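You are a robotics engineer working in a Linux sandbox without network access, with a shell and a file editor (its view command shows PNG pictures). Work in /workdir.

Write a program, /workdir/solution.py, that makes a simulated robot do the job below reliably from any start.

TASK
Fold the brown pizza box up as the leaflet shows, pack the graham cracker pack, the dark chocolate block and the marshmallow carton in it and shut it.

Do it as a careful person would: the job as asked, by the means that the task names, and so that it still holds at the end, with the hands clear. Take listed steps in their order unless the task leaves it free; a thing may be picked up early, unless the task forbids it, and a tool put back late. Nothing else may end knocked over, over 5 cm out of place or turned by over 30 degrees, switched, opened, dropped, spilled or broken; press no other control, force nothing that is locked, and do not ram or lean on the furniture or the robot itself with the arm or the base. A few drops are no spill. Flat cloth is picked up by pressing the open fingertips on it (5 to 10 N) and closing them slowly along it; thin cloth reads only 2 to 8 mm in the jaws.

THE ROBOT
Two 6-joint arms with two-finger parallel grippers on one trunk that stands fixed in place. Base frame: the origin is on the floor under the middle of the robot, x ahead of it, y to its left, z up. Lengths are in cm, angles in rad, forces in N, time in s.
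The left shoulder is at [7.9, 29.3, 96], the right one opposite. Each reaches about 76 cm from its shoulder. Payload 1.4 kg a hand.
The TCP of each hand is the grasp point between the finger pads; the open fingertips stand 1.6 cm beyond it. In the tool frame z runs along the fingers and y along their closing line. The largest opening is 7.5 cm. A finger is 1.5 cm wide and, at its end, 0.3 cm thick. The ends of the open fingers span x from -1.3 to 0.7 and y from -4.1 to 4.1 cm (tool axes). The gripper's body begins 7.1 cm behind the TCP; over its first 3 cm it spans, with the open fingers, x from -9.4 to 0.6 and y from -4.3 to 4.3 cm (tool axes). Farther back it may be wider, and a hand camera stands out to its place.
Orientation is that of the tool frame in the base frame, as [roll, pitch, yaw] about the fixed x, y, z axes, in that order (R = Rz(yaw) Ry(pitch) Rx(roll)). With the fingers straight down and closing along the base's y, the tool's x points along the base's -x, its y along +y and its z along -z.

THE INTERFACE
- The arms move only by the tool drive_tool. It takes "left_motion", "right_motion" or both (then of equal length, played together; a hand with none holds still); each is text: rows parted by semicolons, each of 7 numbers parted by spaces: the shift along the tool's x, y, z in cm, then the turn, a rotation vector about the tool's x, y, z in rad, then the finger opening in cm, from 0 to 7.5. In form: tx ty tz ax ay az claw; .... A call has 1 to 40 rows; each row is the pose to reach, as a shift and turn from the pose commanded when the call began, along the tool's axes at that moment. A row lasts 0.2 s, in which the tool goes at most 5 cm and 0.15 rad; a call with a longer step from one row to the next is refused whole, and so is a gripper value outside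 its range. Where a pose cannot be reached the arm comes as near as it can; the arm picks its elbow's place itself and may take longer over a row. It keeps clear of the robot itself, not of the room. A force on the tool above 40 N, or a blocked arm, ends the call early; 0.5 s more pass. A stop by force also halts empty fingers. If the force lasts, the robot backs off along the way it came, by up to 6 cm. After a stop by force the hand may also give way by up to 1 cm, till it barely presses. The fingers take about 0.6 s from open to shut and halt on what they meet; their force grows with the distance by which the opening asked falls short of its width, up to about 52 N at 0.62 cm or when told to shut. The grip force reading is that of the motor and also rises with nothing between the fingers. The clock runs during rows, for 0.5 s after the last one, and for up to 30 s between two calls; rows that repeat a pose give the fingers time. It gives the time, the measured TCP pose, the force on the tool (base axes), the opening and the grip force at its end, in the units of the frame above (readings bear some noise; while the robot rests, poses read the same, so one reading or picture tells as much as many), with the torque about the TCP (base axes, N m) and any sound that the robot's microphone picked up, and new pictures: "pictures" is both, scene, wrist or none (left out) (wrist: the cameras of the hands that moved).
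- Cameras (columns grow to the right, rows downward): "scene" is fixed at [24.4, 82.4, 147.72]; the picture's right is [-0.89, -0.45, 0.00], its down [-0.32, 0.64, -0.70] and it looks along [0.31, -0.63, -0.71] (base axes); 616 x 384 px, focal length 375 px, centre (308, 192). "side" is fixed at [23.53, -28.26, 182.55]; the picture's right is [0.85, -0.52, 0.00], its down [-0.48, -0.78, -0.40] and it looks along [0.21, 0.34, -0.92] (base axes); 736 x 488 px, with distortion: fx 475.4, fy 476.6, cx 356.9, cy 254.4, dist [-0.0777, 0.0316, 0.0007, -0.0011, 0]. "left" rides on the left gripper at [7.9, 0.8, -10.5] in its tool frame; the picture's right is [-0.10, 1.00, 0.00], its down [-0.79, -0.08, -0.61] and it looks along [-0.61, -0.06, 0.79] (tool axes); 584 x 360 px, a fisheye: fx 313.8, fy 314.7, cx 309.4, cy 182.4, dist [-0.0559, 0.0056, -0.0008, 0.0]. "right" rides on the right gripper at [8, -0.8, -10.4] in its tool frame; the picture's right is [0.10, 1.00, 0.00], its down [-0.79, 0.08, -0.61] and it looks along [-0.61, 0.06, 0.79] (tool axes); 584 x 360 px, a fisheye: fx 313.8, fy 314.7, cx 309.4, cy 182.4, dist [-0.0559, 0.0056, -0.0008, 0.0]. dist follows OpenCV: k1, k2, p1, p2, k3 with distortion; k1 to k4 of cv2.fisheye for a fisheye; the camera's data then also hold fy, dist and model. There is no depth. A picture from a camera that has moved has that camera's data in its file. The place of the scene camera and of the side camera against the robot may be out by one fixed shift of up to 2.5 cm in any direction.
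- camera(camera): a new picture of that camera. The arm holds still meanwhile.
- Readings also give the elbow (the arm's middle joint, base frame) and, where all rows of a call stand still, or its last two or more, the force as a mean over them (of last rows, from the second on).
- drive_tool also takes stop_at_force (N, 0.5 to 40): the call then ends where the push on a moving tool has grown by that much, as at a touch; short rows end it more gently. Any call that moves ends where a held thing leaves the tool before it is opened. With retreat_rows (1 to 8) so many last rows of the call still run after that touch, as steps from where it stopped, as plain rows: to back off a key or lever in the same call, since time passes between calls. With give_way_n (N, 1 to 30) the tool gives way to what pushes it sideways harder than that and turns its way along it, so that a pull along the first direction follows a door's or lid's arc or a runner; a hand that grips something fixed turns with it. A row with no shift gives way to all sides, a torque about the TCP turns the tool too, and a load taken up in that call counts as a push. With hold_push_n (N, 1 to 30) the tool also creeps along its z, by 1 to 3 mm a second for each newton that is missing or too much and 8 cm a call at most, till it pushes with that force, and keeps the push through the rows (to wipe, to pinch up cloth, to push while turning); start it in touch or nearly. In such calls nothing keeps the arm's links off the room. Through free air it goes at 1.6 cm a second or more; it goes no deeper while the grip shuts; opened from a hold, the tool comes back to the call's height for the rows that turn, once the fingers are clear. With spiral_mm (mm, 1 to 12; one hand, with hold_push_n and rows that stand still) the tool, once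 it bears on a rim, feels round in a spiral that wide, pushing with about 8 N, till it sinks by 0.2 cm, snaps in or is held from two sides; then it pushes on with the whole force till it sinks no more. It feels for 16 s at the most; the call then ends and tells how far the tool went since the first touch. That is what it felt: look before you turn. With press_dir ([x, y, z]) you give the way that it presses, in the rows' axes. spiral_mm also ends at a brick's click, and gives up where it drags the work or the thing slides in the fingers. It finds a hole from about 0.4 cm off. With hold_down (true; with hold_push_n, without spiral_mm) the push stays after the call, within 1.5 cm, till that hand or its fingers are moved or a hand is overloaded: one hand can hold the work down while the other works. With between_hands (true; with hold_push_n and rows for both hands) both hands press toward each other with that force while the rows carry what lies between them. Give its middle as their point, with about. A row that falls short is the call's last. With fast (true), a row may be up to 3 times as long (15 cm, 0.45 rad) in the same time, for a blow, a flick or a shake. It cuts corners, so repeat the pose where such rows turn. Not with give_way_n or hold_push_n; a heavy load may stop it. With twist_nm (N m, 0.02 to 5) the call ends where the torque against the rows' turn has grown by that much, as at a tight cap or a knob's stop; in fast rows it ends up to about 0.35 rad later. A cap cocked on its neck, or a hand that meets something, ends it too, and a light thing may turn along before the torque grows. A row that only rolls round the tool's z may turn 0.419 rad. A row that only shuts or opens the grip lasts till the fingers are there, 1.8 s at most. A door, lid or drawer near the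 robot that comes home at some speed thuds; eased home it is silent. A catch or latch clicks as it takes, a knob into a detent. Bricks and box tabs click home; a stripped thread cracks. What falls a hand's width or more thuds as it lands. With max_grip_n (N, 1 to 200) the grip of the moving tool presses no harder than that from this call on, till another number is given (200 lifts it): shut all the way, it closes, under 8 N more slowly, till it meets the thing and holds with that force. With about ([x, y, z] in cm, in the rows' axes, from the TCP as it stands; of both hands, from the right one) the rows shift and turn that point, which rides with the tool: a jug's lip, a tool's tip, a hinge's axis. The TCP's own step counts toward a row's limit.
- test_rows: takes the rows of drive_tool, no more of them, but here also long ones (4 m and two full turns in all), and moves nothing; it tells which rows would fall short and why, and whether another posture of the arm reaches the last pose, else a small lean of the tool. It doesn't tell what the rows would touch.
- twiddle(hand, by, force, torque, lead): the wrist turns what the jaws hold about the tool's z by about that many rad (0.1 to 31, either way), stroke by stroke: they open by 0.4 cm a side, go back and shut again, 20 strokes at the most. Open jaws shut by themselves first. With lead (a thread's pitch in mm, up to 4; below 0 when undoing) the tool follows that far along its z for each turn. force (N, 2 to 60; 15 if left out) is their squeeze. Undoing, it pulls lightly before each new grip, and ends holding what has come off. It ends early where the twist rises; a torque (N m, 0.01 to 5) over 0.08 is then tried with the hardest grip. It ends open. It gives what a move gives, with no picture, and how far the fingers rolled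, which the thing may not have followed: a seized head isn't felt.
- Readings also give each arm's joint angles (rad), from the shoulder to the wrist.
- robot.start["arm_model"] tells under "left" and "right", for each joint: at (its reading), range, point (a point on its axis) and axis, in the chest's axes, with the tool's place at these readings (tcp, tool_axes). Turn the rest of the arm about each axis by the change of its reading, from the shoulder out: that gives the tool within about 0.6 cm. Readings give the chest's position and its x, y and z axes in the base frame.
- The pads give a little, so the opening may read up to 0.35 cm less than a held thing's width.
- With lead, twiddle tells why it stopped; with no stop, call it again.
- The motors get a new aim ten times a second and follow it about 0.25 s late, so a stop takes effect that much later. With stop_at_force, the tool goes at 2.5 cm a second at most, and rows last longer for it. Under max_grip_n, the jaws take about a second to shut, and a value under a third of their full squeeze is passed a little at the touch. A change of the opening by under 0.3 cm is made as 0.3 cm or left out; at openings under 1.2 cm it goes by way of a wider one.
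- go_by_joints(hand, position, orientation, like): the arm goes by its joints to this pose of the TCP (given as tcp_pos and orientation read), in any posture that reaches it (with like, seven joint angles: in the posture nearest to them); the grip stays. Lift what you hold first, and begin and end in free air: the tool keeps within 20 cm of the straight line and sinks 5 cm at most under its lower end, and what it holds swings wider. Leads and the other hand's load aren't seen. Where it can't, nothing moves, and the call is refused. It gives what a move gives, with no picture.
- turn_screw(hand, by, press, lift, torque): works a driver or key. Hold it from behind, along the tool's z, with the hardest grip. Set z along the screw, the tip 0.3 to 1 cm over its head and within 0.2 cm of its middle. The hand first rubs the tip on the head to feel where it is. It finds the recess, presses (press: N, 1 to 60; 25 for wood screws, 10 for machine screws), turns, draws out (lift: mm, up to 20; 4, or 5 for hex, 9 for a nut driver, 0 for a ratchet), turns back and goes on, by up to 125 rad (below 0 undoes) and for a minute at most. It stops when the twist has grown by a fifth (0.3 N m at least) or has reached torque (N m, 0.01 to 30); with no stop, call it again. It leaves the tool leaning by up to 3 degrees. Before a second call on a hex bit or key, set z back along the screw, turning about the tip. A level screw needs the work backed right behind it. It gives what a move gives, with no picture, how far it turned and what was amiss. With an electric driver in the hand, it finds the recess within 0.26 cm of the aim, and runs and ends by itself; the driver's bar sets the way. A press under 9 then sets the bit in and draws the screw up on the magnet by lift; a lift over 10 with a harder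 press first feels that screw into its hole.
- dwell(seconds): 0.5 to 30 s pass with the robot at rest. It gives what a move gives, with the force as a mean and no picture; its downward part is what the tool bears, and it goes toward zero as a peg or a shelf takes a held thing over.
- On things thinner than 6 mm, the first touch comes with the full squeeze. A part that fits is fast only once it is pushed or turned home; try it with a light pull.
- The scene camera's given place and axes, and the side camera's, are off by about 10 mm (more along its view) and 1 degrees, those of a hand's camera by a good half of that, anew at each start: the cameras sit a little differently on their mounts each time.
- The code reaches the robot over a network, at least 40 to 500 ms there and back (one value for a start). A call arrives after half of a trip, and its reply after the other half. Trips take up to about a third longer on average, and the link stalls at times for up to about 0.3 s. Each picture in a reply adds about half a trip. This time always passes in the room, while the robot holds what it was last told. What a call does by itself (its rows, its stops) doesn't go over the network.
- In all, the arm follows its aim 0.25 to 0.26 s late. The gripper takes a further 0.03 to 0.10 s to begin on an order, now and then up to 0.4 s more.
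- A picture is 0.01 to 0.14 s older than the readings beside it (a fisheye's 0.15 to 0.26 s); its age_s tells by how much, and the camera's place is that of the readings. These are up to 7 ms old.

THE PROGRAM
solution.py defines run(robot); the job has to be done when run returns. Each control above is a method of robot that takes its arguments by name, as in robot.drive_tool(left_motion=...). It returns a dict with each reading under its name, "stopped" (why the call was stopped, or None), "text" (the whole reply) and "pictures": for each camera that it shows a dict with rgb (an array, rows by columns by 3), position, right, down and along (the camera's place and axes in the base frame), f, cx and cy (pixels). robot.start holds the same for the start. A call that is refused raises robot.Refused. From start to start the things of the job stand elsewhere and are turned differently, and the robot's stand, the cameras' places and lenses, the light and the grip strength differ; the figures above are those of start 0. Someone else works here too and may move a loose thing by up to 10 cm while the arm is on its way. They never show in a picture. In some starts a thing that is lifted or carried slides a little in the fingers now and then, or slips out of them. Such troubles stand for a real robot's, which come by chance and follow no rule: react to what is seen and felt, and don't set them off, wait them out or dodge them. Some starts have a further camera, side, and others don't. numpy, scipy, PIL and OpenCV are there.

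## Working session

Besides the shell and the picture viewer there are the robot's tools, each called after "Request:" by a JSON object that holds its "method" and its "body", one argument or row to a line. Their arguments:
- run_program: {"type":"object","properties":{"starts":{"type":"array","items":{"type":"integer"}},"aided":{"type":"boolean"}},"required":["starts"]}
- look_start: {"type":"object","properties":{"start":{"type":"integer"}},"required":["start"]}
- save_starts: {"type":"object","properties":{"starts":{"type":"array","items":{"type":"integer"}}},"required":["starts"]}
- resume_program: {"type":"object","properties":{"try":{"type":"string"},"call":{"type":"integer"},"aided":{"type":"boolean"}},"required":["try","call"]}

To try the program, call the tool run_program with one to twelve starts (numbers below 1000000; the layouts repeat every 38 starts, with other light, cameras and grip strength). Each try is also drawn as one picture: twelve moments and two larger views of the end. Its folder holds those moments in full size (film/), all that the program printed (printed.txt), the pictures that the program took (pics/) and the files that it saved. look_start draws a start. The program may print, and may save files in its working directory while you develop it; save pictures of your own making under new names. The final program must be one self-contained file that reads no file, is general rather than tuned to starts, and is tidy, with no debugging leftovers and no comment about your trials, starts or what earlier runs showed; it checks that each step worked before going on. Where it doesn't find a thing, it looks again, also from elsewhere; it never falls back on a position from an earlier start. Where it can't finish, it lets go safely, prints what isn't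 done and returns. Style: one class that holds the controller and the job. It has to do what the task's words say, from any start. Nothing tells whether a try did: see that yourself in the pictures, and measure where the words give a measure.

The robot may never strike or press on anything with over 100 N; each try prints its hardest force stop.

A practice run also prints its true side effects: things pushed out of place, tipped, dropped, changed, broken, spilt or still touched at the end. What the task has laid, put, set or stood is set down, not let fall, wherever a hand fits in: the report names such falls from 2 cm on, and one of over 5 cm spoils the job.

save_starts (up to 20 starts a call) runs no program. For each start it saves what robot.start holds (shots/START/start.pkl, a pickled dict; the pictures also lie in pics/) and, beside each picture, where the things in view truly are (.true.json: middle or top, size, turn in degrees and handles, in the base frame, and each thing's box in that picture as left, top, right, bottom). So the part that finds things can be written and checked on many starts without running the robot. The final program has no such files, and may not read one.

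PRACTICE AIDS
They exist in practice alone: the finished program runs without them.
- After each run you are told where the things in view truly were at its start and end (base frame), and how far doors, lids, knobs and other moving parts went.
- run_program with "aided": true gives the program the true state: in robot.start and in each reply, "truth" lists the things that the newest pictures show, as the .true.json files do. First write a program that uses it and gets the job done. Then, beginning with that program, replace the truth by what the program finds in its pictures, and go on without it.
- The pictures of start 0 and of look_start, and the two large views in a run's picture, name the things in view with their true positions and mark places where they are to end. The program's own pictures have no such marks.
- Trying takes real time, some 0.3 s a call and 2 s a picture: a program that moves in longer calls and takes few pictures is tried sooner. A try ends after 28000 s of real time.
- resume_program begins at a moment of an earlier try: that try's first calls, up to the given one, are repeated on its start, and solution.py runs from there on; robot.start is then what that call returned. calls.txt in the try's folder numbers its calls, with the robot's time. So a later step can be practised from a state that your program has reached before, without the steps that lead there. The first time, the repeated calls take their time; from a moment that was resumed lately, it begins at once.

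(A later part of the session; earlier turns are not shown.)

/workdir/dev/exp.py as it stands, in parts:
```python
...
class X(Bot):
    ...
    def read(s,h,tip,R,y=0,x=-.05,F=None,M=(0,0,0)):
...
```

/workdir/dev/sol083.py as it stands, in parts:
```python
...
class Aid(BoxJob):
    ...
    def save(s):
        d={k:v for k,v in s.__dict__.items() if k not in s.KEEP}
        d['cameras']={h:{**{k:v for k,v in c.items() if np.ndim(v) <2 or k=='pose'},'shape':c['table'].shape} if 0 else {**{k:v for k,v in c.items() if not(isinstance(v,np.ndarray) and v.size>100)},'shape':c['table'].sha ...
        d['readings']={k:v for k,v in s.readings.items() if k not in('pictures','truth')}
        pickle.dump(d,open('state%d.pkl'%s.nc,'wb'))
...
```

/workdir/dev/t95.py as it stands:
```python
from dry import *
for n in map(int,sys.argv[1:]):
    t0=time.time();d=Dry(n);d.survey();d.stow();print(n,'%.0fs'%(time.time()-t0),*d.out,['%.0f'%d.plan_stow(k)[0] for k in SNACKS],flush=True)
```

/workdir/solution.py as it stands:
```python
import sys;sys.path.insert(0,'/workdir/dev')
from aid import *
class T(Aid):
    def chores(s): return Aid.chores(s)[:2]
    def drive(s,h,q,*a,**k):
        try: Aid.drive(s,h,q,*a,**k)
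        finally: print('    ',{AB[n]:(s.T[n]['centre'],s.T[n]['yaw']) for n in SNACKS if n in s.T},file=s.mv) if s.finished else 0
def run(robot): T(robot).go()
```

Request:
{"method": "run_program", "body": {
  "starts": [263,264,265],
  "aided": true
}}

```text
start 263: the program ran to its end; ended at 191 s after 79 calls; force stops 0; side effects: none; picture: runs/090_start263/film.png
truly, at the start (base frame, cm): brown pizza box middle [42.3, 20.1, 74.1], turned -1.0 degrees; graham cracker pack middle [43.7, -22.3, 75.1], turned 87.0 degrees; brown pizza box inside top [42.3, 20.2, 74.3], turned -1.0 degrees; dark chocolate block middle [68.4, -4.0, 74.8], turned -36.0 degrees; marshmallow carton middle [56.6, -17.1, 75.3], turned 66.0 degrees; brown pizza box left front ear middle [30.7, 8.5, 74.1], turned to -0.0 degrees (shut 90.0, open 0.0); brown pizza box left side middle [30.8, 20.2, 74.1], turned to -0.0 degrees (shut 90.0, open 0.0); brown pizza box front wall middle [42.1, 8.1, 74.1], turned to -0.0 degrees (shut 90.0, open 0.0); brown pizza box wall top middle [42.1, 5.1, 74.1], turned to -0.0 degrees (shut 90.0, open 0.0); brown pizza box inner wall middle [42.0, 2.0, 74.1], turned to -0.0 degrees (shut 90.0, open 0.0); brown pizza box left back ear middle [31.0, 32.0, 74.1], turned to 0.0 degrees (shut 90.0, open 0.0); brown pizza box right front ear middle [53.5, 8.2, 74.1], turned to -0.0 degrees (shut 90.0, open 0.0); brown pizza box back wall middle [42.4, 32.0, 74.1], turned to -0.0 degrees (shut 90.0, open 0.0); brown pizza box right side middle [53.7, 19.9, 74.1], turned to -0.0 degrees (shut 90.0, open 0.0); brown pizza box right back ear middle [53.8, 31.7, 74.1], turned to 0.0 degrees (shut 90.0, open 0.0); brown pizza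 box left lid wing middle [32.2, 43.9, 74.1], turned to 0.0 degrees (shut 90.0, open 0.0)
truly, at the end (base frame, cm): brown pizza box middle [42.3, 20.1, 74.1], turned -1.0 degrees; graham cracker pack middle [43.7, -22.3, 75.1], turned 87.0 degrees; brown pizza box inside top [42.3, 20.2, 74.3], turned -1.0 degrees; dark chocolate block middle [53.6, -25.0, 74.8], turned -34.0 degrees; marshmallow carton middle [41.5, -34.0, 75.3], turned -1.0 degrees; brown pizza box left lid wing middle [32.2, 43.9, 74.1], turned to 0.0 degrees (shut 90.0, open 0.0); brown pizza box left back ear middle [31.0, 32.0, 74.1], turned to 0.0 degrees (shut 90.0, open 0.0); brown pizza box lid middle [42.6, 43.4, 74.1], turned to 0.0 degrees (shut 90.0, open 0.0); brown pizza box lid flap middle [42.7, 54.3, 74.1], turned to 0.0 degrees (shut 90.0, open 0.0); brown pizza box back wall middle [42.4, 32.0, 74.1], turned to -0.0 degrees (shut 90.0, open 0.0); brown pizza box left side middle [30.8, 20.2, 74.1], turned to -0.0 degrees (shut 90.0, open 0.0); brown pizza box right lid wing middle [52.9, 43.6, 74.1], turned to 0.0 degrees (shut 90.0, open 0.0); brown pizza box right back ear middle [53.8, 31.7, 74.1], turned to 0.0 degrees (shut 90.0, open 0.0)
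truly, parts that move: brown pizza box left front ear turns from 90 (shut) to 0 (open) degrees: -0 at the start, -0 to -0 on the way, -0 at the end; brown pizza box left side turns from 90 (shut) to 0 (open) degrees: -0 at the start, -0 to -0 on the way, -0 at the end; brown pizza box front wall turns from 90 (shut) to 0 (open) degrees: -0 at the start, -0 to -0 on the way, -0 at the end; brown pizza box wall top turns from 90 (shut) to 0 (open) degrees: -0 at the start, -0 to -0 on the way, -0 at the end; brown pizza box inner wall turns from 90 (shut) to 0 (open) degrees: -0 at the start, -0 to -0 on the way, -0 at the end; brown pizza box left back ear turns from 90 (shut) to 0 (open) degrees: 0 at the start, 0 to 0 on the way, 0 at the end; brown pizza box right front ear turns from 90 (shut) to 0 (open) degrees: -0 at the start, -0 to -0 on the way, -0 at the end; brown pizza box back wall turns from 90 (shut) to 0 (open) degrees: -0 at the start, -0 to -0 on the way, -0 at the end

start 264: the program ran to its end; ended at 142 s after 64 calls; force stops 0; side effects: none; picture: runs/090_start264/film.png
truly, at the start (base frame, cm): brown pizza box middle [49.0, 10.1, 74.1], turned 21.0 degrees; graham cracker pack middle [39.4, -21.1, 75.1], turned 156.0 degrees; brown pizza box inside top [48.9, 10.3, 74.3], turned 21.0 degrees; dark chocolate block middle [45.9, -34.7, 74.8], turned -49.0 degrees; marshmallow carton middle [69.8, -5.2, 75.3], turned -126.0 degrees; brown pizza box left front ear middle [42.6, -5.0, 74.1], turned to -0.0 degrees (shut 90.0, open 0.0); brown pizza box left side middle [38.3, 6.0, 74.1], turned to -0.0 degrees (shut 90.0, open 0.0); brown pizza box left back ear middle [34.1, 16.9, 74.1], turned to 0.0 degrees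 (shut 90.0, open 0.0); brown pizza box inner wall middle [55.5, -6.7, 74.1], turned to -0.0 degrees (shut 90.0, open 0.0); brown pizza box wall top middle [54.4, -3.9, 74.1], turned to -0.0 degrees (shut 90.0, open 0.0); brown pizza box front wall middle [53.3, -1.0, 74.1], turned to -0.0 degrees (shut 90.0, open 0.0); brown pizza box left lid wing middle [30.7, 28.4, 74.1], turned to 0.0 degrees (shut 90.0, open 0.0); brown pizza box back wall middle [44.6, 21.2, 74.1], turned to -0.0 degrees (shut 90.0, open 0.0); brown pizza box lid middle [40.5, 31.8, 74.1], turned to 0.0 degrees (shut 90.0, open 0.0); brown pizza box right front ear middle [63.9, 3.3, 74.1], turned to -0.0 degrees (shut 90.0, open 0.0); brown pizza box right back ear middle [55.3, 25.2, 74.1], turned to 0.0 degrees (shut 90.0, open 0.0)
truly, at the end (base frame, cm): brown pizza box middle [49.0, 10.1, 74.1], turned 21.0 degrees; graham cracker pack middle [39.4, -21.1, 75.1], turned 156.0 degrees; brown pizza box inside top [48.9, 10.3, 74.3], turned 21.0 degrees; dark chocolate block middle [38.7, -36.1, 74.8], turned -47.0 degrees; marshmallow carton middle [50.9, -28.2, 75.3], turned -126.0 degrees; brown pizza box lid flap middle [36.5, 42.0, 74.1], turned to 0.0 degrees (shut 90.0, open 0.0); brown pizza box left lid wing middle [30.7, 28.4, 74.1], turned to 0.0 degrees (shut 90.0, open 0.0); brown pizza box lid middle [40.5, 31.8, 74.1], turned to 0.0 degrees (shut 90.0, open 0.0); brown pizza box right lid wing middle [50.0, 35.9, 74.1], turned to 0.0 degrees (shut 90.0, open 0.0); brown pizza box left back ear middle [34.1, 16.9, 74.1], turned to 0.0 degrees (shut 90.0, open 0.0); brown pizza box back wall middle [44.6, 21.2, 74.1], turned to -0.0 degrees (shut 90.0, open 0.0)
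truly, parts that move: brown pizza box left front ear turns from 90 (shut) to 0 (open) degrees: -0 at the start, -0 to -0 on the way, -0 at the end; brown pizza box left side turns from 90 (shut) to 0 (open) degrees: -0 at the start, -0 to -0 on the way, -0 at the end; brown pizza box left back ear turns from 90 (shut) to 0 (open) degrees: 0 at the start, 0 to 0 on the way, 0 at the end; brown pizza box inner wall turns from 90 (shut) to 0 (open) degrees: -0 at the start, -0 to -0 on the way, -0 at the end; brown pizza box wall top turns from 90 (shut) to 0 (open) degrees: -0 at the start, -0 to -0 on the way, -0 at the end; brown pizza box front wall turns from 90 (shut) to 0 (open) degrees: -0 at the start, -0 to -0 on the way, -0 at the end; brown pizza box left lid wing turns from 90 (shut) to 0 (open) degrees: 0 at the start, 0 to 0 on the way, 0 at the end; brown pizza box back wall turns from 90 (shut) to 0 (open) degrees: -0 at the start, -0 to -0 on the way, -0 at the end

start 265: the program ran to its end; ended at 102 s after 54 calls; force stops 0; side effects: none; picture: runs/090_start265/film.png
truly, at the start (base frame, cm): brown pizza box middle [46.6, 2.2, 74.1], turned 2.0 degrees; graham cracker pack middle [22.1, -27.0, 75.1], turned -92.0 degrees; brown pizza box inside top [46.6, 2.4, 74.3], turned 2.0 degrees; dark chocolate block middle [40.6, -22.0, 74.8], turned -162.0 degrees; marshmallow carton middle [40.9, -37.2, 75.3], turned -142.0 degrees; brown pizza box left side middle [35.2, 1.8, 74.1], turned to -0.0 degrees (shut 90.0, open 0.0); brown pizza box left front ear middle [35.6, -9.9, 74.1], turned to -0.0 degrees (shut 90.0, open 0.0); brown pizza box left back ear middle [34.9, 13.6, 74.1], turned to 0.0 degrees (shut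 90.0, open 0.0); brown pizza box front wall middle [47.0, -9.7, 74.1], turned to -0.0 degrees (shut 90.0, open 0.0); brown pizza box wall top middle [47.1, -12.8, 74.1], turned to -0.0 degrees (shut 90.0, open 0.0); brown pizza box back wall middle [46.3, 14.1, 74.1], turned to -0.0 degrees (shut 90.0, open 0.0); brown pizza box inner wall middle [47.2, -15.9, 74.1], turned to -0.0 degrees (shut 90.0, open 0.0); brown pizza box left lid wing middle [35.6, 25.5, 74.1], turned to 0.0 degrees (shut 90.0, open 0.0); brown pizza box right side middle [58.1, 2.5, 74.1], turned to -0.0 degrees (shut 90.0, open 0.0); brown pizza box right front ear middle [58.4, -9.2, 74.1], turned to -0.0 degrees (shut 90.0, open 0.0); brown pizza box lid middle [46.0, 25.5, 74.1], turned to 0.0 degrees (shut 90.0, open 0.0)
truly, at the end (base frame, cm): brown pizza box middle [46.6, 2.2, 74.1], turned 2.0 degrees; graham cracker pack middle [30.8, -27.9, 75.1], turned -92.0 degrees; brown pizza box inside top [46.6, 2.4, 74.3], turned 2.0 degrees; dark chocolate block middle [40.6, -22.0, 74.8], turned -162.0 degrees; marshmallow carton middle [40.9, -37.2, 75.3], turned -142.0 degrees; brown pizza box inner wall middle [47.2, -15.9, 74.1], turned to -0.0 degrees (shut 90.0, open 0.0); brown pizza box left front ear middle [35.6, -9.9, 74.1], turned to -0.0 degrees (shut 90.0, open 0.0)
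truly, parts that move: brown pizza box left side turns from 90 (shut) to 0 (open) degrees: -0 at the start, -0 to -0 on the way, -0 at the end; brown pizza box left front ear turns from 90 (shut) to 0 (open) degrees: -0 at the start, -0 to -0 on the way, -0 at the end; brown pizza box left back ear turns from 90 (shut) to 0 (open) degrees: 0 at the start, 0 to 0 on the way, 0 at the end; brown pizza box front wall turns from 90 (shut) to 0 (open) degrees: -0 at the start, -0 to -0 on the way, -0 at the end; brown pizza box wall top turns from 90 (shut) to 0 (open) degrees: -0 at the start, -0 to -0 on the way, -0 at the end; brown pizza box back wall turns from 90 (shut) to 0 (open) degrees: -0 at the start, -0 to -0 on the way, -0 at the end; brown pizza box inner wall turns from 90 (shut) to 0 (open) degrees: -0 at the start, -0 to -0 on the way, -0 at the end; brown pizza box left lid wing turns from 90 (shut) to 0 (open) degrees: 0 at the start, 0 to 0 on the way, 0 at the end
```

```bash
cd /workdir; for s in 263 264 265; do cat runs/090_start$s/log.txt | cut -c1-220; grep -v "^     {" runs/090_start$s/moves.txt | grep -E "slide|carry" | cut -c1-110; done; cat /tmp/stow.txt
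```

```text
#46 survey e[-0.2 -0.1 -0.1] z74.73 [189, 69, 97, 87, 95, 112, 76, 109] [149, 93, 103, 148, 155, 133, 123, 90, 183, 166, 130, 168, 45, 48, 52, 52, 37, 34] | 42.3 20.1 y-1 t0 
#46 carry mc c0 r t=106/86
#59   sought mc [ 41.9 -33.4   0. ] [42.2, -33.6, 75.3] 0.0 0
#59 slide dcb [ 54.  -25.    2.5] right t=135/114
#69   sought dcb [68.  -4.8  2.5] [68.0, -4.6, 74.8] -35.0 0
#69 slide dcb [ 56.  -22.    2.5] right t=162/139
#79   sought dcb [ 53.6 -25.    2.5] [53.6, -25.0, 74.8] -34.0 0
#79 END t=190/160 2 | 42.3 20.1 y-1 t0 
#46 carry mc c0 r t=106/86
#59 slide dcb [ 54.  -25.    2.5] right t=135/114
#69 slide dcb [ 56.  -22.    2.5] right t=162/139
#44 survey e[-0.2 -0.2 0.6] z74.74 [171, 92, 167, 114, 117, 110, 156, 104] [201, 100, 170, 143, 146, 128, 161, 200, 216, 221, 107, 153, 23, 39, 51, 52, 40, 32] | 49.0 10.1 y21 t0 
#44 slide mc [ 54.  -25.    0.9] right t=96/80
#54   sought mc [ 50.8 -28.5   0.9] [50.9, -28.2, 75.3] -126.0 0
#54 slide dcb [ 40.  -37.    2.3] right t=122/104
#64   sought dcb [ 38.7 -37.2   2.3] [38.7, -36.1, 74.8] -47.0 0
#64 END t=141/120 2 | 49.0 10.1 y21 t0 
#44 slide mc [ 54.  -25.    0.9] right t=96/80
#54 slide dcb [ 40.  -37.    2.3] right t=122/104
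#44 survey e[1.0 0.4 -0.2] z74.94 [184, 152, 146, 111, 133, 113, 177, 160] [187, 123, 118, 135, 144, 89, 105, 113, 246, 250, 108, 153, 34, 28, 52, 50, 32, 28] | 46.6 2.2 y2 t0 
#44 slide gcp [ 30.  -28.    1.5] right t=83/76
#54   sought gcp [ 31.9 -27.9   1.5] [30.8, -27.9, 75.1] -92.0 0
#54 END t=102/92 2 | 46.6 2.2 y2 t0 
#44 slide gcp [ 30.  -28.    1.5] right t=83/76
0 2s @53,23,0.5 {gcp44,-21>44,-31} {mc62,-12>46,-22} ['2', '0', '1']
1 1s @34,9,0.2 ['0', '0', '2']
2 2s @38,19,0.1 {gcp30,-14>44,-31} {mc48,-10>34,-22} ['0', '5', '1']
3 5s @51,20,0.2 {dcb44,-13>44,-31} {mc60,-6>46,-22} {gcp32,-5>58,-34} ['0', '0', '1']
4 2s @52,11,0.4 {dcb55,-20>44,-31} {gcp43,-15>46,-22} ['0', '2', '1']
5 2s @48,19,-0.2 {mc50,-20>44,-31} {dcb66,-16>46,-22} {gcp41,-7>44,-40} ['0', '0', '1']
6 2s @41,13,0.1 {mc63,-3>42,-40} ['0', '0', '1']
7 1s @30,7,0.5 {gcp25,-21>42,-25} {mc49,-14>52,-34} ['0', '0', '1']
8 2s @41,17,-0.1 {mc55,-7>44,-31} {dcb32,-5>52,-22} ['0', '0', '1']
9 2s @48,16,0.5 {mc68,-16>46,-28} {dcb56,-15>52,-37} {gcp39,-14>44,-19} ['0', '0', '1']
10 2s @45,19,0.5 {mc56,-7>54,-22} {dcb34,-4>50,-37} ['0', '0', '1']
11 2s @31,14,0.1 {dcb40,-19>44,-31} {gcp32,-19>36,-22} {mc50,-17>52,-22} ['0', '0', '3']
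12 2s @51,20,0.5 {gcp32,-17>44,-31} {mc67,-13>56,-22} {dcb46,-12>38,-22} ['0', '0', '1']
13 1s @41,14,-0.2 ['1', '0', '1']
14 4s @52,26,0.6 {mc41,-16>44,-31} {dcb54,-6>46,-22} {gcp31,1>56,-31} ['0', '0', '2']
15 4s @53,18,0.3 [dcb70,-15>50,-28,-1.7] {mc54,-12>38,-31} {gcp38,-9>38,-22} ['0', '0', '1']
16 2s @45,21,-0.1 {mc54,-14>50,-25} {dcb43,-13>48,-37} ['0', '0', '1']
17 8s @37,10,-0.3 [gcp60,-14>48,-19,-1.4] {gcp48,-19>50,-19} ['0', '0', '1']
18 3s @50,12,-0.5 [mc64,-14>54,-25,1.9] ['0', '0', '1']
19 2s @48,17,0.4 {dcb43,-18>48,-31} {mc55,-18>46,-22} ['0', '0', '1']
20 2s @45,22,-0.1 {mc62,-17>48,-31} {dcb45,-9>50,-19} ['0', '0', '1']
21 2s @44,26,0.2 {gcp46,-21>44,-31} {dcb28,-8>38,-22} {mc50,-6>54,-22} ['0', '0', '1']
22 4s @38,26,-0.5 {mc43,-14>44,-31} {gcp31,-7>40,-19} [dcb63,-6>54,-28,-1.6] ['2', '0', '1']
23 2s @40,23,-0.2 {gcp42,-12>44,-31} {dcb30,-4>40,-19} ['0', '0', '1']
24 4s @46,25,0.6 {mc65,-13>44,-31} {gcp45,-7>46,-22} {dcb64,-0>50,-13} {dcb50,-13>60,-31} ['0', '0', '1']
25 2s @41,19,0.5 {gcp29,-17>44,-31} {mc38,-15>36,-22} ['0', '1', '1']
26 2s @46,12,-0.1 {mc58,-15>44,-34} ['0', '0', '3']
27 2s @48,2,0.1 {dcb71,-25>42,-40} ['0', '4', '1']
28 2s @35,-3,0.2 {dcb53,-18>54,-25} ['0', '0', '1']
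29 2s @39,10,-0.2 {gcp29,-22>42,-40} {mc56,-19>52,-28} ['0', '0', '1']
30 3s @41,13,0.4 {mc61,-8>48,-31} ['2', '0', '1']
31 5s @31,20,0.4 {mc47,-10>44,-31} {dcb38,-7>46,-22} {gcp22,-2>38,-10} {gcp38,-10>60,-31} ['0', '0', '1']
32 1s @31,17,-0.0 {gcp24,-27>42,-34} {mc49,-14>48,-25} ['0', '0', '1']
33 2s @41,27,-0.2 {mc65,-17>48,-34} {dcb40,-4>52,-22} ['0', '0', '1']
34 3s @36,21,-0.4 {mc54,-18>44,-31} {dcb37,-14>42,-22} {gcp26,-5>30,-25} ['0', '0', '1']
35 3s @42,20,-0.0 {mc57,-17>44,-34} [dcb68,-4>54,-28,-0.6] ['0', '0', '1']
36 2s @49,10,0.4 [mc70,-5>56,-28,-2.2] ['0', '0', '1']
37 3s @47,2,0.0 [gcp22,-27>30,-31,-1.6] ['0', '0', '1']
```

```bash
cd /workdir; pkill -f t95.py; cp dev/full.py solution.py; cp -r src src_091; python3 -c "import ast;ast.parse(open('solution.py').read())"; diff dev/solution_089.py solution.py | grep -c '^[<>]'; grep -n -E "^import|^from|open\(" solution.py
```

```text
26
6:import re
7:from contextlib import suppress
8:from itertools import combinations, product
10:import cv2
11:import numpy as np
12:from scipy.spatial import ConvexHull
13:from scipy.spatial.transform import Rotation
```

Request:
{"method": "run_program", "body": {
  "starts": [339,340,341,304,309,311,316,319,322,335]
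}}

```text
start 339: the program ran to its end; ended at 2250 s after 818 calls; force stops 4, the hardest at 67 N; side effects: none; picture: runs/091_start339/film.png
truly, at the start (base frame, cm): brown pizza box middle [42.3, 20.1, 74.1], turned -1.0 degrees; graham cracker pack middle [43.7, -22.3, 75.1], turned 87.0 degrees; brown pizza box inside top [42.3, 20.2, 74.3], turned -1.0 degrees; dark chocolate block middle [68.4, -4.0, 74.8], turned -36.0 degrees; marshmallow carton middle [56.6, -17.1, 75.3], turned 66.0 degrees; brown pizza box left side middle [30.8, 20.2, 74.1], turned to -0.0 degrees (shut 90.0, open 0.0); brown pizza box left front ear middle [30.7, 8.5, 74.1], turned to -0.0 degrees (shut 90.0, open 0.0); brown pizza box inner wall middle [42.0, 2.0, 74.1], turned to -0.0 degrees (shut 90.0, open 0.0); brown pizza box front wall middle [42.1, 8.1, 74.1], turned to -0.0 degrees (shut 90.0, open 0.0); brown pizza box wall top middle [42.1, 5.1, 74.1], turned to -0.0 degrees (shut 90.0, open 0.0); brown pizza box left back ear middle [31.0, 32.0, 74.1], turned to 0.0 degrees (shut 90.0, open 0.0); brown pizza box back wall middle [42.4, 32.0, 74.1], turned to -0.0 degrees (shut 90.0, open 0.0); brown pizza box right side middle [53.7, 19.9, 74.1], turned to -0.0 degrees (shut 90.0, open 0.0); brown pizza box right front ear middle [53.5, 8.2, 74.1], turned to -0.0 degrees (shut 90.0, open 0.0); brown pizza box left lid wing middle [32.2, 43.9, 74.1], turned to 0.0 degrees (shut 90.0, open 0.0); brown pizza box right back ear middle [53.8, 31.7, 74.1], turned to 0.0 degrees (shut 90.0, open 0.0)
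truly, at the end (base frame, cm): brown pizza box wall top middle [40.4, -13.7, 79.7], turned to 81.9 degrees (shut 90.0, open 0.0); brown pizza box front wall middle [40.4, -14.0, 76.9], turned to 89.5 degrees (shut 90.0, open 0.0); brown pizza box inner wall middle [40.4, -13.3, 77.0], turned to 97.3 degrees (shut 90.0, open 0.0)
truly, parts that move: brown pizza box left side turns from 90 (shut) to 0 (open) degrees: -0 at the start, -0 to 148.8 on the way, 89.6 at the end; brown pizza box left front ear turns from 90 (shut) to 0 (open) degrees: -0 at the start, -29.8 to 165.8 on the way, 89.6 at the end; brown pizza box inner wall turns from 90 (shut) to 0 (open) degrees: -0 at the start, -0 to 113.5 on the way, 97.3 at the end; brown pizza box front wall turns from 90 (shut) to 0 (open) degrees: -0 at the start, -0.3 to 90.5 on the way, 89.5 at the end; brown pizza box wall top turns from 90 (shut) to 0 (open) degrees: -0 at the start, -0.2 to 97.2 on the way, 81.9 at the end; brown pizza box left back ear turns from 90 (shut) to 0 (open) degrees: 0 at the start, -30.2 to 165.4 on the way, 89.5 at the end; brown pizza box back wall turns from 90 (shut) to 0 (open) degrees: -0 at the start, -0.6 to 90.5 on the way, 88.8 at the end; brown pizza box right side turns from 90 (shut) to 0 (open) degrees: -0 at the start, -0 to 145.3 on the way, 89.6 at the end
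Starting this step afresh, as the left arm stopped: stopped in row 2 (left hand): the force on the tool passed its limit at 40 N (the readings are from after the stop); the commanded pose is now the measured one.
Starting this step afresh, as the left arm stopped: stopped in row 3 (left hand): the force on the tool passed its limit at 40 N (the readings are from after the stop); the commanded pose is now the measured one.
Starting this step afresh, as the left arm stopped: stopped in row 2 (left hand): the force on the tool passed its limit at 40 N (the readings are from after the stop); the commanded pose is now the measured one.
Starting this step afresh, as the left arm stopped: stopped in row 2 (left hand): the force on the tool passed its limit at 67 N (the readings are from after the stop); the commanded pose is now the measured one.

start 340: the program ran to its end; ended at 2324 s after 811 calls; force stops 0; side effects: none; picture: runs/091_start340/film.png
truly, at the start (base frame, cm): brown pizza box middle [49.0, 10.1, 74.1], turned 21.0 degrees; graham cracker pack middle [39.4, -21.1, 75.1], turned 156.0 degrees; brown pizza box inside top [48.9, 10.3, 74.3], turned 21.0 degrees; dark chocolate block middle [45.9, -34.7, 74.8], turned -49.0 degrees; marshmallow carton middle [69.8, -5.2, 75.3], turned -126.0 degrees; brown pizza box left front ear middle [42.6, -5.0, 74.1], turned to -0.0 degrees (shut 90.0, open 0.0); brown pizza box left back ear middle [34.1, 16.9, 74.1], turned to 0.0 degrees (shut 90.0, open 0.0); brown pizza box left side middle [38.3, 6.0, 74.1], turned to -0.0 degrees (shut 90.0, open 0.0); brown pizza box inner wall middle [55.5, -6.7, 74.1], turned to -0.0 degrees (shut 90.0, open 0.0); brown pizza box wall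 top middle [54.4, -3.9, 74.1], turned to -0.0 degrees (shut 90.0, open 0.0); brown pizza box front wall middle [53.3, -1.0, 74.1], turned to -0.0 degrees (shut 90.0, open 0.0); brown pizza box left lid wing middle [30.7, 28.4, 74.1], turned to 0.0 degrees (shut 90.0, open 0.0); brown pizza box back wall middle [44.6, 21.2, 74.1], turned to -0.0 degrees (shut 90.0, open 0.0); brown pizza box lid middle [40.5, 31.8, 74.1], turned to 0.0 degrees (shut 90.0, open 0.0); brown pizza box right front ear middle [63.9, 3.3, 74.1], turned to -0.0 degrees (shut 90.0, open 0.0); brown pizza box right back ear middle [55.3, 25.2, 74.1], turned to 0.0 degrees (shut 90.0, open 0.0)
truly, at the end (base frame, cm): brown pizza box wall top middle [46.3, -8.9, 79.7], turned to 80.8 degrees (shut 90.0, open 0.0)
truly, parts that move: brown pizza box left front ear turns from 90 (shut) to 0 (open) degrees: -0 at the start, -30.6 to 166.1 on the way, 89.6 at the end; brown pizza box left back ear turns from 90 (shut) to 0 (open) degrees: 0 at the start, -31.1 to 166.6 on the way, 89.5 at the end; brown pizza box left side turns from 90 (shut) to 0 (open) degrees: -0 at the start, -0 to 149 on the way, 89.7 at the end; brown pizza box inner wall turns from 90 (shut) to 0 (open) degrees: -0 at the start, -0 to 112.8 on the way, 98.4 at the end; brown pizza box wall top turns from 90 (shut) to 0 (open) degrees: -0 at the start, -0.2 to 97.2 on the way, 80.8 at the end; brown pizza box front wall turns from 90 (shut) to 0 (open) degrees: -0 at the start, -0.1 to 90.5 on the way, 89.6 at the end; brown pizza box left lid wing turns from 90 (shut) to 0 (open) degrees: 0 at the start, 0 to 146.5 on the way, 88.1 at the end; brown pizza box back wall turns from 90 (shut) to 0 (open) degrees: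 -0 at the start, -0.8 to 90.5 on the way, 87.8 at the end
Starting this step afresh, as the left arm stopped: out of reach.
Starting this step afresh, as the left arm stopped: out of reach.

start 341: the program ran to its end; ended at 2032 s after 806 calls; force stops 0; side effects: none; picture: runs/091_start341/film.png
truly, at the start (base frame, cm): brown pizza box middle [46.6, 2.2, 74.1], turned 2.0 degrees; graham cracker pack middle [22.1, -27.0, 75.1], turned -92.0 degrees; brown pizza box inside top [46.6, 2.4, 74.3], turned 2.0 degrees; dark chocolate block middle [40.6, -22.0, 74.8], turned -162.0 degrees; marshmallow carton middle [40.9, -37.2, 75.3], turned -142.0 degrees; brown pizza box left side middle [35.2, 1.8, 74.1], turned to -0.0 degrees (shut 90.0, open 0.0); brown pizza box left front ear middle [35.6, -9.9, 74.1], turned to -0.0 degrees (shut 90.0, open 0.0); brown pizza box left back ear middle [34.9, 13.6, 74.1], turned to 0.0 degrees (shut 90.0, open 0.0); brown pizza box front wall middle [47.0, -9.7, 74.1], turned to -0.0 degrees (shut 90.0, open 0.0); brown pizza box back wall middle [46.3, 14.1, 74.1], turned to -0.0 degrees (shut 90.0, open 0.0); brown pizza box wall top middle [47.1, -12.8, 74.1], turned to -0.0 degrees (shut 90.0, open 0.0); brown pizza box inner wall middle [47.2, -15.9, 74.1], turned to -0.0 degrees (shut 90.0, open 0.0); brown pizza box left lid wing middle [35.6, 25.5, 74.1], turned to 0.0 degrees (shut 90.0, open 0.0); brown pizza box lid middle [46.0, 25.5, 74.1], turned to 0.0 degrees (shut 90.0, open 0.0); brown pizza box right side middle [58.1, 2.5, 74.1], turned to -0.0 degrees (shut 90.0, open 0.0); brown pizza box right front ear middle [58.4, -9.2, 74.1], turned to -0.0 degrees (shut 90.0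, open 0.0)
truly, at the end (base frame, cm): brown pizza box wall top middle [47.6, -11.2, 79.7], turned to 80.9 degrees (shut 90.0, open 0.0)
truly, parts that move: brown pizza box left side turns from 90 (shut) to 0 (open) degrees: -0 at the start, -0 to 149.9 on the way, 89.7 at the end; brown pizza box left front ear turns from 90 (shut) to 0 (open) degrees: -0 at the start, -34.1 to 164.1 on the way, 89.6 at the end; brown pizza box left back ear turns from 90 (shut) to 0 (open) degrees: 0 at the start, -34.5 to 166.4 on the way, 89.5 at the end; brown pizza box front wall turns from 90 (shut) to 0 (open) degrees: -0 at the start, -0.1 to 90.5 on the way, 89.6 at the end; brown pizza box back wall turns from 90 (shut) to 0 (open) degrees: -0 at the start, -1.3 to 90.5 on the way, 87.8 at the end; brown pizza box wall top turns from 90 (shut) to 0 (open) degrees: -0 at the start, -0.2 to 97.1 on the way, 80.9 at the end; brown pizza box inner wall turns from 90 (shut) to 0 (open) degrees: -0 at the start, -0 to 111.9 on the way, 98.3 at the end; brown pizza box left lid wing turns from 90 (shut) to 0 (open) degrees: 0 at the start, 0 to 154.3 on the way, 91.7 at the end
Starting this step afresh, as the left arm stopped: stopped in row 8 (left hand): the arm was blocked (hand on something outside); the commanded pose is now the measured one.

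start 304: the program ran to its end; ended at 1953 s after 681 calls; force stops 0; side effects: none; picture: runs/091_start304/film.png
truly, at the start (base frame, cm): brown pizza box middle [53.1, 22.7, 74.1], turned 26.0 degrees; graham cracker pack middle [43.5, -20.8, 75.1], turned 113.0 degrees; brown pizza box inside top [53.0, 22.9, 74.3], turned 26.0 degrees; dark chocolate block middle [57.6, -28.4, 74.8], turned 78.0 degrees; marshmallow carton middle [62.4, -11.9, 75.3], turned -113.0 degrees; brown pizza box left side middle [42.8, 17.8, 74.1], turned to -0.0 degrees (shut 90.0, open 0.0); brown pizza box left back ear middle [37.7, 28.3, 74.1], turned to 0.0 degrees (shut 90.0, open 0.0); brown pizza box left front ear middle [48.0, 7.2, 74.1], turned to -0.0 degrees (shut 90.0, open 0.0); brown pizza box left lid wing middle [33.5, 39.5, 74.1], turned to 0.0 degrees (shut 90.0, open 0.0); brown pizza box back wall middle [47.9, 33.5, 74.1], turned to -0.0 degrees (shut 90.0, open 0.0); brown pizza box front wall middle [58.3, 12.0, 74.1], turned to -0.0 degrees (shut 90.0, open 0.0); brown pizza box wall top middle [59.7, 9.2, 74.1], turned to -0.0 degrees (shut 90.0, open 0.0); brown pizza box inner wall middle [61.0, 6.5, 74.1], turned to -0.0 degrees (shut 90.0, open 0.0); brown pizza box lid middle [42.9, 43.7, 74.1], turned to 0.0 degrees (shut 90.0, open 0.0); brown pizza box right side middle [63.4, 27.7, 74.1], turned to -0.0 degrees (shut 90.0, open 0.0)
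truly, at the end (base frame, cm): brown pizza box middle [46.0, -1.2, 74.1], turned 19.0 degrees
truly, parts that move: brown pizza box left side turns from 90 (shut) to 0 (open) degrees: -0 at the start, -0 to 149 on the way, 89.6 at the end; brown pizza box left back ear turns from 90 (shut) to 0 (open) degrees: 0 at the start, -31.1 to 165.5 on the way, 89.5 at the end; brown pizza box left front ear turns from 90 (shut) to 0 (open) degrees: -0 at the start, -30.6 to 165.9 on the way, 89.6 at the end; brown pizza box left lid wing turns from 90 (shut) to 0 (open) degrees: 0 at the start, 0 to 153 on the way, 91.5 at the end; brown pizza box back wall turns from 90 (shut) to 0 (open) degrees: -0 at the start, -0.6 to 90.5 on the way, 88.8 at the end; brown pizza box front wall turns from 90 (shut) to 0 (open) degrees: -0 at the start, -0.1 to 90.5 on the way, 89.6 at the end; brown pizza box wall top turns from 90 (shut) to 0 (open) degrees: -0 at the start, -0.3 to 98 on the way, 81 at the end; brown pizza box inner wall turns from 90 (shut) to 0 (open) degrees: -0 at the start, -0 to 111.4 on the way, 98.2 at the end

start 309: the program ran to its end; ended at 3084 s after 1128 calls; force stops 0; side effects: none; picture: runs/091_start309/film.png
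truly, at the start (base frame, cm): brown pizza box middle [47.6, 19.4, 74.1], turned -14.0 degrees; graham cracker pack middle [41.2, -7.1, 75.1], turned -100.0 degrees; brown pizza box inside top [47.6, 19.6, 74.3], turned -14.0 degrees; dark chocolate block middle [66.2, -16.3, 74.8], turned 9.0 degrees; marshmallow carton middle [50.5, -20.2, 75.3], turned -70.0 degrees; brown pizza box left side middle [36.5, 22.2, 74.1], turned to -0.0 degrees (shut 90.0, open 0.0); brown pizza box left front ear middle [33.7, 10.8, 74.1], turned to -0.0 degrees (shut 90.0, open 0.0); brown pizza box front wall middle [44.7, 7.9, 74.1], turned to -0.0 degrees (shut 90.0, open 0.0); brown pizza box wall top middle [44.0, 4.9, 74.1], turned to -0.0 degrees (shut 90.0, open 0.0); brown pizza box inner wall middle [43.3, 1.9, 74.1], turned to -0.0 degrees (shut 90.0, open 0.0); brown pizza box left back ear middle [39.4, 33.6, 74.1], turned to 0.0 degrees (shut 90.0, open 0.0); brown pizza box back wall middle [50.5, 31.0, 74.1], turned to -0.0 degrees (shut 90.0, open 0.0); brown pizza box right side middle [58.7, 16.7, 74.1], turned to -0.0 degrees (shut 90.0, open 0.0); brown pizza box right front ear middle [55.8, 5.3, 74.1], turned to -0.0 degrees (shut 90.0, open 0.0); brown pizza box right back ear middle [61.5, 28.1, 74.1], turned to 0.0 degrees (shut 90.0, open 0.0); brown pizza box left lid wing middle [43.2, 44.9, 74.1], turned to 0.0 degrees (shut 90.0, open 0.0)
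truly, at the end (base frame, cm): brown pizza box middle [43.5, -7.3, 74.1], turned 8.0 degrees; brown pizza box wall top middle [44.7, -16.1, 79.7], turned to 80.8 degrees (shut 90.0, open 0.0)
truly, parts that move: brown pizza box left side turns from 90 (shut) to 0 (open) degrees: -0 at the start, -0 to 149.3 on the way, 89.7 at the end; brown pizza box left front ear turns from 90 (shut) to 0 (open) degrees: -0 at the start, -31.7 to 165.6 on the way, 89.6 at the end; brown pizza box front wall turns from 90 (shut) to 0 (open) degrees: -0 at the start, -0.1 to 90.5 on the way, 89.6 at the end; brown pizza box wall top turns from 90 (shut) to 0 (open) degrees: -0 at the start, -0.2 to 97.1 on the way, 80.8 at the end; brown pizza box inner wall turns from 90 (shut) to 0 (open) degrees: -0 at the start, -0 to 106.8 on the way, 98.4 at the end; brown pizza box left back ear turns from 90 (shut) to 0 (open) degrees: 0 at the start, -32.2 to 166.4 on the way, 89.8 at the end; brown pizza box back wall turns from 90 (shut) to 0 (open) degrees: -0 at the start, -1.3 to 90.4 on the way, 87.8 at the end; brown pizza box right side turns from 90 (shut) to 0 (open) degrees: -0 at the start, -0 to 144.7 on the way, 89.7 at the end
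Starting this step afresh, as the right arm stopped: stopped in row 4 (right hand): the held thing left the tool; the commanded pose is now the measured one.
Starting this step afresh, as the dark chocolate block is not in the fingers as it should be.

start 311: the program ran to its end; ended at 1818 s after 745 calls; force stops 0; side effects: none; picture: runs/091_start311/film.png
truly, at the start (base frame, cm): brown pizza box middle [30.1, 7.0, 74.1], turned 30.0 degrees; graham cracker pack middle [25.4, -20.9, 75.1], turned 174.0 degrees; brown pizza box inside top [30.0, 7.2, 74.3], turned 30.0 degrees; dark chocolate block middle [37.8, -36.0, 74.8], turned 140.0 degrees; marshmallow carton middle [49.3, -13.9, 75.3], turned -168.0 degrees; brown pizza box left side middle [20.2, 1.4, 74.1], turned to 0.0 degrees (shut 90.0, open 0.0); brown pizza box front wall middle [36.0, -3.3, 74.1], turned to -0.0 degrees (shut 90.0, open 0.0); brown pizza box back wall middle [24.2, 17.4, 74.1], turned to -0.0 degrees (shut 90.0, open 0.0); brown pizza box left front ear middle [26.0, -8.8, 74.1], turned to -0.0 degrees (shut 90.0, open 0.0); brown pizza box left back ear middle [14.4, 11.6, 74.1], turned to 0.0 degrees (shut 90.0, open 0.0); brown pizza box wall top middle [37.5, -6.0, 74.1], turned to -0.0 degrees (shut 90.0, open 0.0); brown pizza box right side middle [40.0, 12.7, 74.1], turned to -0.0 degrees (shut 90.0, open 0.0); brown pizza box inner wall middle [39.0, -8.6, 74.1], turned to -0.0 degrees (shut 90.0, open 0.0); brown pizza box right front ear middle [45.8, 2.5, 74.1], turned to -0.0 degrees (shut 90.0, open 0.0); brown pizza box right back ear middle [34.2, 22.9, 74.1], turned to 0.0 degrees (shut 90.0, open 0.0); brown pizza box lid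 middle [18.5, 27.3, 74.1], turned to -0.0 degrees (shut 90.0, open 0.0)
truly, at the end (base frame, cm): 
truly, parts that move: brown pizza box left side turns from 90 (shut) to 0 (open) degrees: 0 at the start, 0 to 148.3 on the way, 89.5 at the end; brown pizza box front wall turns from 90 (shut) to 0 (open) degrees: -0 at the start, -0.5 to 90.5 on the way, 89.6 at the end; brown pizza box back wall turns from 90 (shut) to 0 (open) degrees: -0 at the start, -0.4 to 90.5 on the way, 89.4 at the end; brown pizza box left front ear turns from 90 (shut) to 0 (open) degrees: -0 at the start, -27.8 to 165.7 on the way, 89.6 at the end; brown pizza box left back ear turns from 90 (shut) to 0 (open) degrees: 0 at the start, -27.9 to 165.7 on the way, 89.6 at the end; brown pizza box wall top turns from 90 (shut) to 0 (open) degrees: -0 at the start, -0.2 to 97.1 on the way, 81.2 at the end; brown pizza box right side turns from 90 (shut) to 0 (open) degrees: -0 at the start, -0 to 147.1 on the way, 89.5 at the end; brown pizza box inner wall turns from 90 (shut) to 0 (open) degrees: -0 at the start, -0 to 111.4 on the way, 98 at the end

start 316: the program ran to its end; ended at 115 s after 47 calls; force stops 0; side effects: none; picture: runs/091_start316/film.png
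truly, at the start (base frame, cm): brown pizza box middle [51.1, 20.5, 74.1], turned 26.0 degrees; graham cracker pack middle [32.0, -17.0, 75.1], turned 109.0 degrees; brown pizza box inside top [51.0, 20.7, 74.3], turned 26.0 degrees; dark chocolate block middle [46.5, -12.3, 74.8], turned 77.0 degrees; marshmallow carton middle [66.6, -12.9, 75.3], turned -132.0 degrees; brown pizza box left side middle [40.9, 15.4, 74.1], turned to -0.0 degrees (shut 90.0, open 0.0); brown pizza box left back ear middle [35.7, 26.0, 74.1], turned to 0.0 degrees (shut 90.0, open 0.0); brown pizza box left front ear middle [46.1, 4.9, 74.1], turned to -0.0 degrees (shut 90.0, open 0.0); brown pizza box left lid wing middle [31.3, 37.1, 74.1], turned to 0.0 degrees (shut 90.0, open 0.0); brown pizza box back wall middle [45.8, 31.2, 74.1], turned to -0.0 degrees (shut 90.0, open 0.0); brown pizza box front wall middle [56.4, 9.8, 74.1], turned to -0.0 degrees (shut 90.0, open 0.0); brown pizza box lid middle [40.8, 41.4, 74.1], turned to 0.0 degrees (shut 90.0, open 0.0); brown pizza box wall top middle [57.7, 7.0, 74.1], turned to -0.0 degrees (shut 90.0, open 0.0); brown pizza box inner wall middle [59.1, 4.3, 74.1], turned to -0.0 degrees (shut 90.0, open 0.0); brown pizza box right side middle [61.3, 25.6, 74.1], turned to -0.0 degrees (shut 90.0, open 0.0); brown pizza box right back ear middle [56.1, 36.1, 74.1], turned to 0.0 degrees (shut 90.0, open 0.0)
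truly, at the end (base frame, cm): brown pizza box middle [51.1, 20.5, 74.1], turned 26.0 degrees; graham cracker pack middle [32.0, -17.0, 75.1], turned 109.0 degrees; brown pizza box inside top [51.0, 20.7, 74.3], turned 26.0 degrees; dark chocolate block middle [46.5, -12.3, 74.8], turned 77.0 degrees; marshmallow carton middle [66.6, -12.9, 75.3], turned -132.0 degrees; brown pizza box lid flap middle [35.9, 51.2, 74.1], turned to 0.0 degrees (shut 90.0, open 0.0); brown pizza box left lid wing middle [31.3, 37.1, 74.1], turned to 0.0 degrees (shut 90.0, open 0.0)
truly, parts that move: brown pizza box left side turns from 90 (shut) to 0 (open) degrees: -0 at the start, -0 to -0 on the way, -0 at the end; brown pizza box left back ear turns from 90 (shut) to 0 (open) degrees: 0 at the start, 0 to 0 on the way, 0 at the end; brown pizza box left front ear turns from 90 (shut) to 0 (open) degrees: -0 at the start, -0 to -0 on the way, -0 at the end; brown pizza box left lid wing turns from 90 (shut) to 0 (open) degrees: 0 at the start, 0 to 0 on the way, 0 at the end; brown pizza box back wall turns from 90 (shut) to 0 (open) degrees: -0 at the start, -0 to -0 on the way, -0 at the end; brown pizza box front wall turns from 90 (shut) to 0 (open) degrees: -0 at the start, -0 to -0 on the way, -0 at the end; brown pizza box lid turns from 90 (shut) to 0 (open) degrees: 0 at the start, 0 to 0 on the way, 0 at the end; brown pizza box wall top turns from 90 (shut) to 0 (open) degrees: -0 at the start, -0 to -0 on the way, -0 at the end
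Giving up, as the left camera does not agree with the others. Not done: finding the things, making room, raising the near side, raising the far side, creasing the near side, creasing the far side, loosening the inner wall, folding the near front ear, folding the far front ear, locking the front wall, folding the near back ear, folding the far back ear, raising the back wall, folding the near wing, folding the far wing, folding the lid flap, setting the box to be packed, packing the dark chocolate block, packing the marshmallow carton, packing the graham cracker pack, checking what is packed, shutting the lid.

start 319: the program ran to its end; ended at 1791 s after 729 calls; force stops 0; side effects: none; picture: runs/091_start319/film.png
truly, at the start (base frame, cm): brown pizza box middle [53.4, 18.1, 74.1], turned 16.0 degrees; graham cracker pack middle [38.4, -9.0, 75.1], turned 148.0 degrees; brown pizza box inside top [53.3, 18.2, 74.3], turned 16.0 degrees; dark chocolate block middle [70.0, -15.4, 74.8], turned -95.0 degrees; marshmallow carton middle [54.5, -11.9, 75.3], turned -136.0 degrees; brown pizza box left side middle [42.4, 15.0, 74.1], turned to -0.0 degrees (shut 90.0, open 0.0); brown pizza box left front ear middle [45.6, 3.7, 74.1], turned to -0.0 degrees (shut 90.0, open 0.0); brown pizza box left back ear middle [39.2, 26.3, 74.1], turned to 0.0 degrees (shut 90.0, open 0.0); brown pizza box inner wall middle [58.3, 0.7, 74.1], turned to -0.0 degrees (shut 90.0, open 0.0); brown pizza box wall top middle [57.4, 3.6, 74.1], turned to -0.0 degrees (shut 90.0, open 0.0); brown pizza box left lid wing middle [37.0, 38.0, 74.1], turned to 0.0 degrees (shut 90.0, open 0.0); brown pizza box back wall middle [50.1, 29.5, 74.1], turned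 to -0.0 degrees (shut 90.0, open 0.0); brown pizza box front wall middle [56.6, 6.6, 74.1], turned to -0.0 degrees (shut 90.0, open 0.0); brown pizza box lid middle [47.1, 40.5, 74.1], turned to 0.0 degrees (shut 90.0, open 0.0); brown pizza box right side middle [64.4, 21.1, 74.1], turned to -0.0 degrees (shut 90.0, open 0.0); brown pizza box right back ear middle [61.2, 32.5, 74.1], turned to 0.0 degrees (shut 90.0, open 0.0)
truly, at the end (base frame, cm): brown pizza box middle [43.9, 3.3, 74.1], turned 10.0 degrees
truly, parts that move: brown pizza box left side turns from 90 (shut) to 0 (open) degrees: -0 at the start, -0 to 148.2 on the way, 89.5 at the end; brown pizza box left front ear turns from 90 (shut) to 0 (open) degrees: -0 at the start, -27.8 to 165.2 on the way, 89.6 at the end; brown pizza box left back ear turns from 90 (shut) to 0 (open) degrees: 0 at the start, -27.9 to 166.2 on the way, 89.6 at the end; brown pizza box inner wall turns from 90 (shut) to 0 (open) degrees: -0 at the start, -0 to 112.6 on the way, 98.4 at the end; brown pizza box wall top turns from 90 (shut) to 0 (open) degrees: -0 at the start, -0.2 to 97.2 on the way, 80.8 at the end; brown pizza box left lid wing turns from 90 (shut) to 0 (open) degrees: 0 at the start, 0 to 149 on the way, 88.9 at the end; brown pizza box back wall turns from 90 (shut) to 0 (open) degrees: -0 at the start, -0.6 to 90.5 on the way, 89.4 at the end; brown pizza box front wall turns from 90 (shut) to 0 (open) degrees: -0 at the start, -0.1 to 90.5 on the way, 89.6 at the end

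start 322: the program ran to its end; ended at 1802 s after 720 calls; force stops 0; side effects: none; picture: runs/091_start322/film.png
truly, at the start (base frame, cm): brown pizza box middle [50.2, 12.5, 74.1], turned -29.0 degrees; graham cracker pack middle [33.7, -27.1, 75.1], turned -74.0 degrees; brown pizza box inside top [50.2, 12.7, 74.3], turned -29.0 degrees; dark chocolate block middle [46.1, -25.3, 74.8], turned 84.0 degrees; marshmallow carton middle [63.9, -14.5, 75.3], turned 106.0 degrees; brown pizza box left front ear middle [34.5, 7.8, 74.1], turned to -0.0 degrees (shut 90.0, open 0.0); brown pizza box inner wall middle [41.4, -3.3, 74.1], turned to -0.0 degrees (shut 90.0, open 0.0); brown pizza box wall top middle [42.9, -0.6, 74.1], turned to -0.0 degrees (shut 90.0, open 0.0); brown pizza box left side middle [40.2, 18.1, 74.1], turned to -0.0 degrees (shut 90.0, open 0.0); brown pizza box front wall middle [44.4, 2.1, 74.1], turned to -0.0 degrees (shut 90.0, open 0.0); brown pizza box left back ear middle [45.9, 28.3, 74.1], turned to 0.0 degrees (shut 90.0, open 0.0); brown pizza box right front ear middle [54.4, -3.3, 74.1], turned to -0.0 degrees (shut 90.0, open 0.0); brown pizza box right side middle [60.1, 7.0, 74.1], turned to -0.0 degrees (shut 90.0, open 0.0); brown pizza box back wall middle [55.9, 23.0, 74.1], turned to -0.0 degrees (shut 90.0, open 0.0)
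truly, at the end (base frame, cm): 
truly, parts that move: brown pizza box left front ear turns from 90 (shut) to 0 (open) degrees: -0 at the start, -31 to 165.3 on the way, 89.6 at the end; brown pizza box inner wall turns from 90 (shut) to 0 (open) degrees: -0 at the start, -0 to 114 on the way, 99.1 at the end; brown pizza box wall top turns from 90 (shut) to 0 (open) degrees: -0 at the start, -0.3 to 97.2 on the way, 80.1 at the end; brown pizza box left side turns from 90 (shut) to 0 (open) degrees: -0 at the start, -0 to 149.1 on the way, 89.6 at the end; brown pizza box front wall turns from 90 (shut) to 0 (open) degrees: -0 at the start, -0.2 to 90.5 on the way, 89.6 at the end; brown pizza box left back ear turns from 90 (shut) to 0 (open) degrees: 0 at the start, -31.5 to 165.8 on the way, 89.5 at the end; brown pizza box right front ear turns from 90 (shut) to 0 (open) degrees: -0 at the start, -22.2 to 168.1 on the way, 89.6 at the end; brown pizza box right side turns from 90 (shut) to 0 (open) degrees: -0 at the start, -0 to 145.9 on the way, 89.6 at the end
Starting this step afresh, as the graham cracker pack is not in the fingers as it should be.

start 335: the program ran to its end; ended at 2211 s after 793 calls; force stops 0; side effects: none; picture: runs/091_start335/film.png
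truly, at the start (base frame, cm): brown pizza box middle [31.0, 19.7, 74.1], turned 21.0 degrees; graham cracker pack middle [22.3, -2.2, 75.1], turned -34.0 degrees; brown pizza box inside top [30.9, 19.9, 74.3], turned 21.0 degrees; dark chocolate block middle [38.5, -6.6, 74.8], turned -97.0 degrees; marshmallow carton middle [47.0, -9.5, 75.3], turned -93.0 degrees; brown pizza box inner wall middle [37.5, 2.8, 74.1], turned to -0.0 degrees (shut 90.0, open 0.0); brown pizza box wall top middle [36.4, 5.7, 74.1], turned to -0.0 degrees (shut 90.0, open 0.0); brown pizza box left front ear middle [24.6, 4.7, 74.1], turned to -0.0 degrees (shut 90.0, open 0.0); brown pizza box front wall middle [35.3, 8.6, 74.1], turned to -0.0 degrees (shut 90.0, open 0.0); brown pizza box back wall middle [26.7, 30.8, 74.1], turned to -0.0 degrees (shut 90.0, open 0.0); brown pizza box right side middle [41.7, 23.8, 74.1], turned to -0.0 degrees (shut 90.0, open 0.0); brown pizza box right back ear middle [37.5, 34.8, 74.1], turned to 0.0 degrees (shut 90.0, open 0.0); brown pizza box left side middle [20.3, 15.6, 74.1], turned to 0.0 degrees (shut 90.0, open 0.0); brown pizza box left back ear middle [16.2, 26.6, 74.1], turned to 0.0 degrees (shut 90.0, open 0.0); brown pizza box right front ear middle [45.9, 12.8, 74.1], turned to -0.0 degrees (shut 90.0, open 0.0); brown pizza box lid middle [22.7, 41.5, 74.1], turned to -0.0 degrees (shut 90.0, open 0.0)
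truly, at the end (base frame, cm): brown pizza box middle [45.8, 7.1, 74.1], turned 31.0 degrees
truly, parts that move: brown pizza box inner wall turns from 90 (shut) to 0 (open) degrees: -0 at the start, -0 to 114 on the way, 98.2 at the end; brown pizza box wall top turns from 90 (shut) to 0 (open) degrees: -0 at the start, -0.3 to 97.2 on the way, 80.9 at the end; brown pizza box left front ear turns from 90 (shut) to 0 (open) degrees: -0 at the start, -28.2 to 165.7 on the way, 89.6 at the end; brown pizza box front wall turns from 90 (shut) to 0 (open) degrees: -0 at the start, -0.1 to 90.5 on the way, 89.6 at the end; brown pizza box back wall turns from 90 (shut) to 0 (open) degrees: -0 at the start, -1.3 to 90.5 on the way, 89.9 at the end; brown pizza box right side turns from 90 (shut) to 0 (open) degrees: -0 at the start, -0 to 146.4 on the way, 89.5 at the end; brown pizza box right back ear turns from 90 (shut) to 0 (open) degrees: 0 at the start, -24 to 169.5 on the way, 89.6 at the end; brown pizza box left side turns from 90 (shut) to 0 (open) degrees: 0 at the start, 0 to 148.4 on the way, 89.5 at the end
Starting this step afresh, as the right arm stopped: stopped in row 2 (right hand): the arm was blocked (hand on something outside); the commanded pose is now the measured one.
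```

```bash
cd /workdir; cmp solution.py runs/091_start339/solution.py && echo same; python3 - <<'E'
from PIL import Image, ImageDraw
import glob
S=[339,340,341,304,309,311,319,322,335]
W=Image.new('RGB',(3*640,3*420))
for i,s in enumerate(S):
    im=Image.open(sorted(glob.glob(f'runs/091_start{s}/film/11_*.png'))[0]).convert('RGB').resize((640,420))
    ImageDraw.Draw(im).text((5,5),str(s),fill='red');W.paste(im,(i%3*640,i//3*420))
W.save('view/b.png')
E
```

```text
same
```

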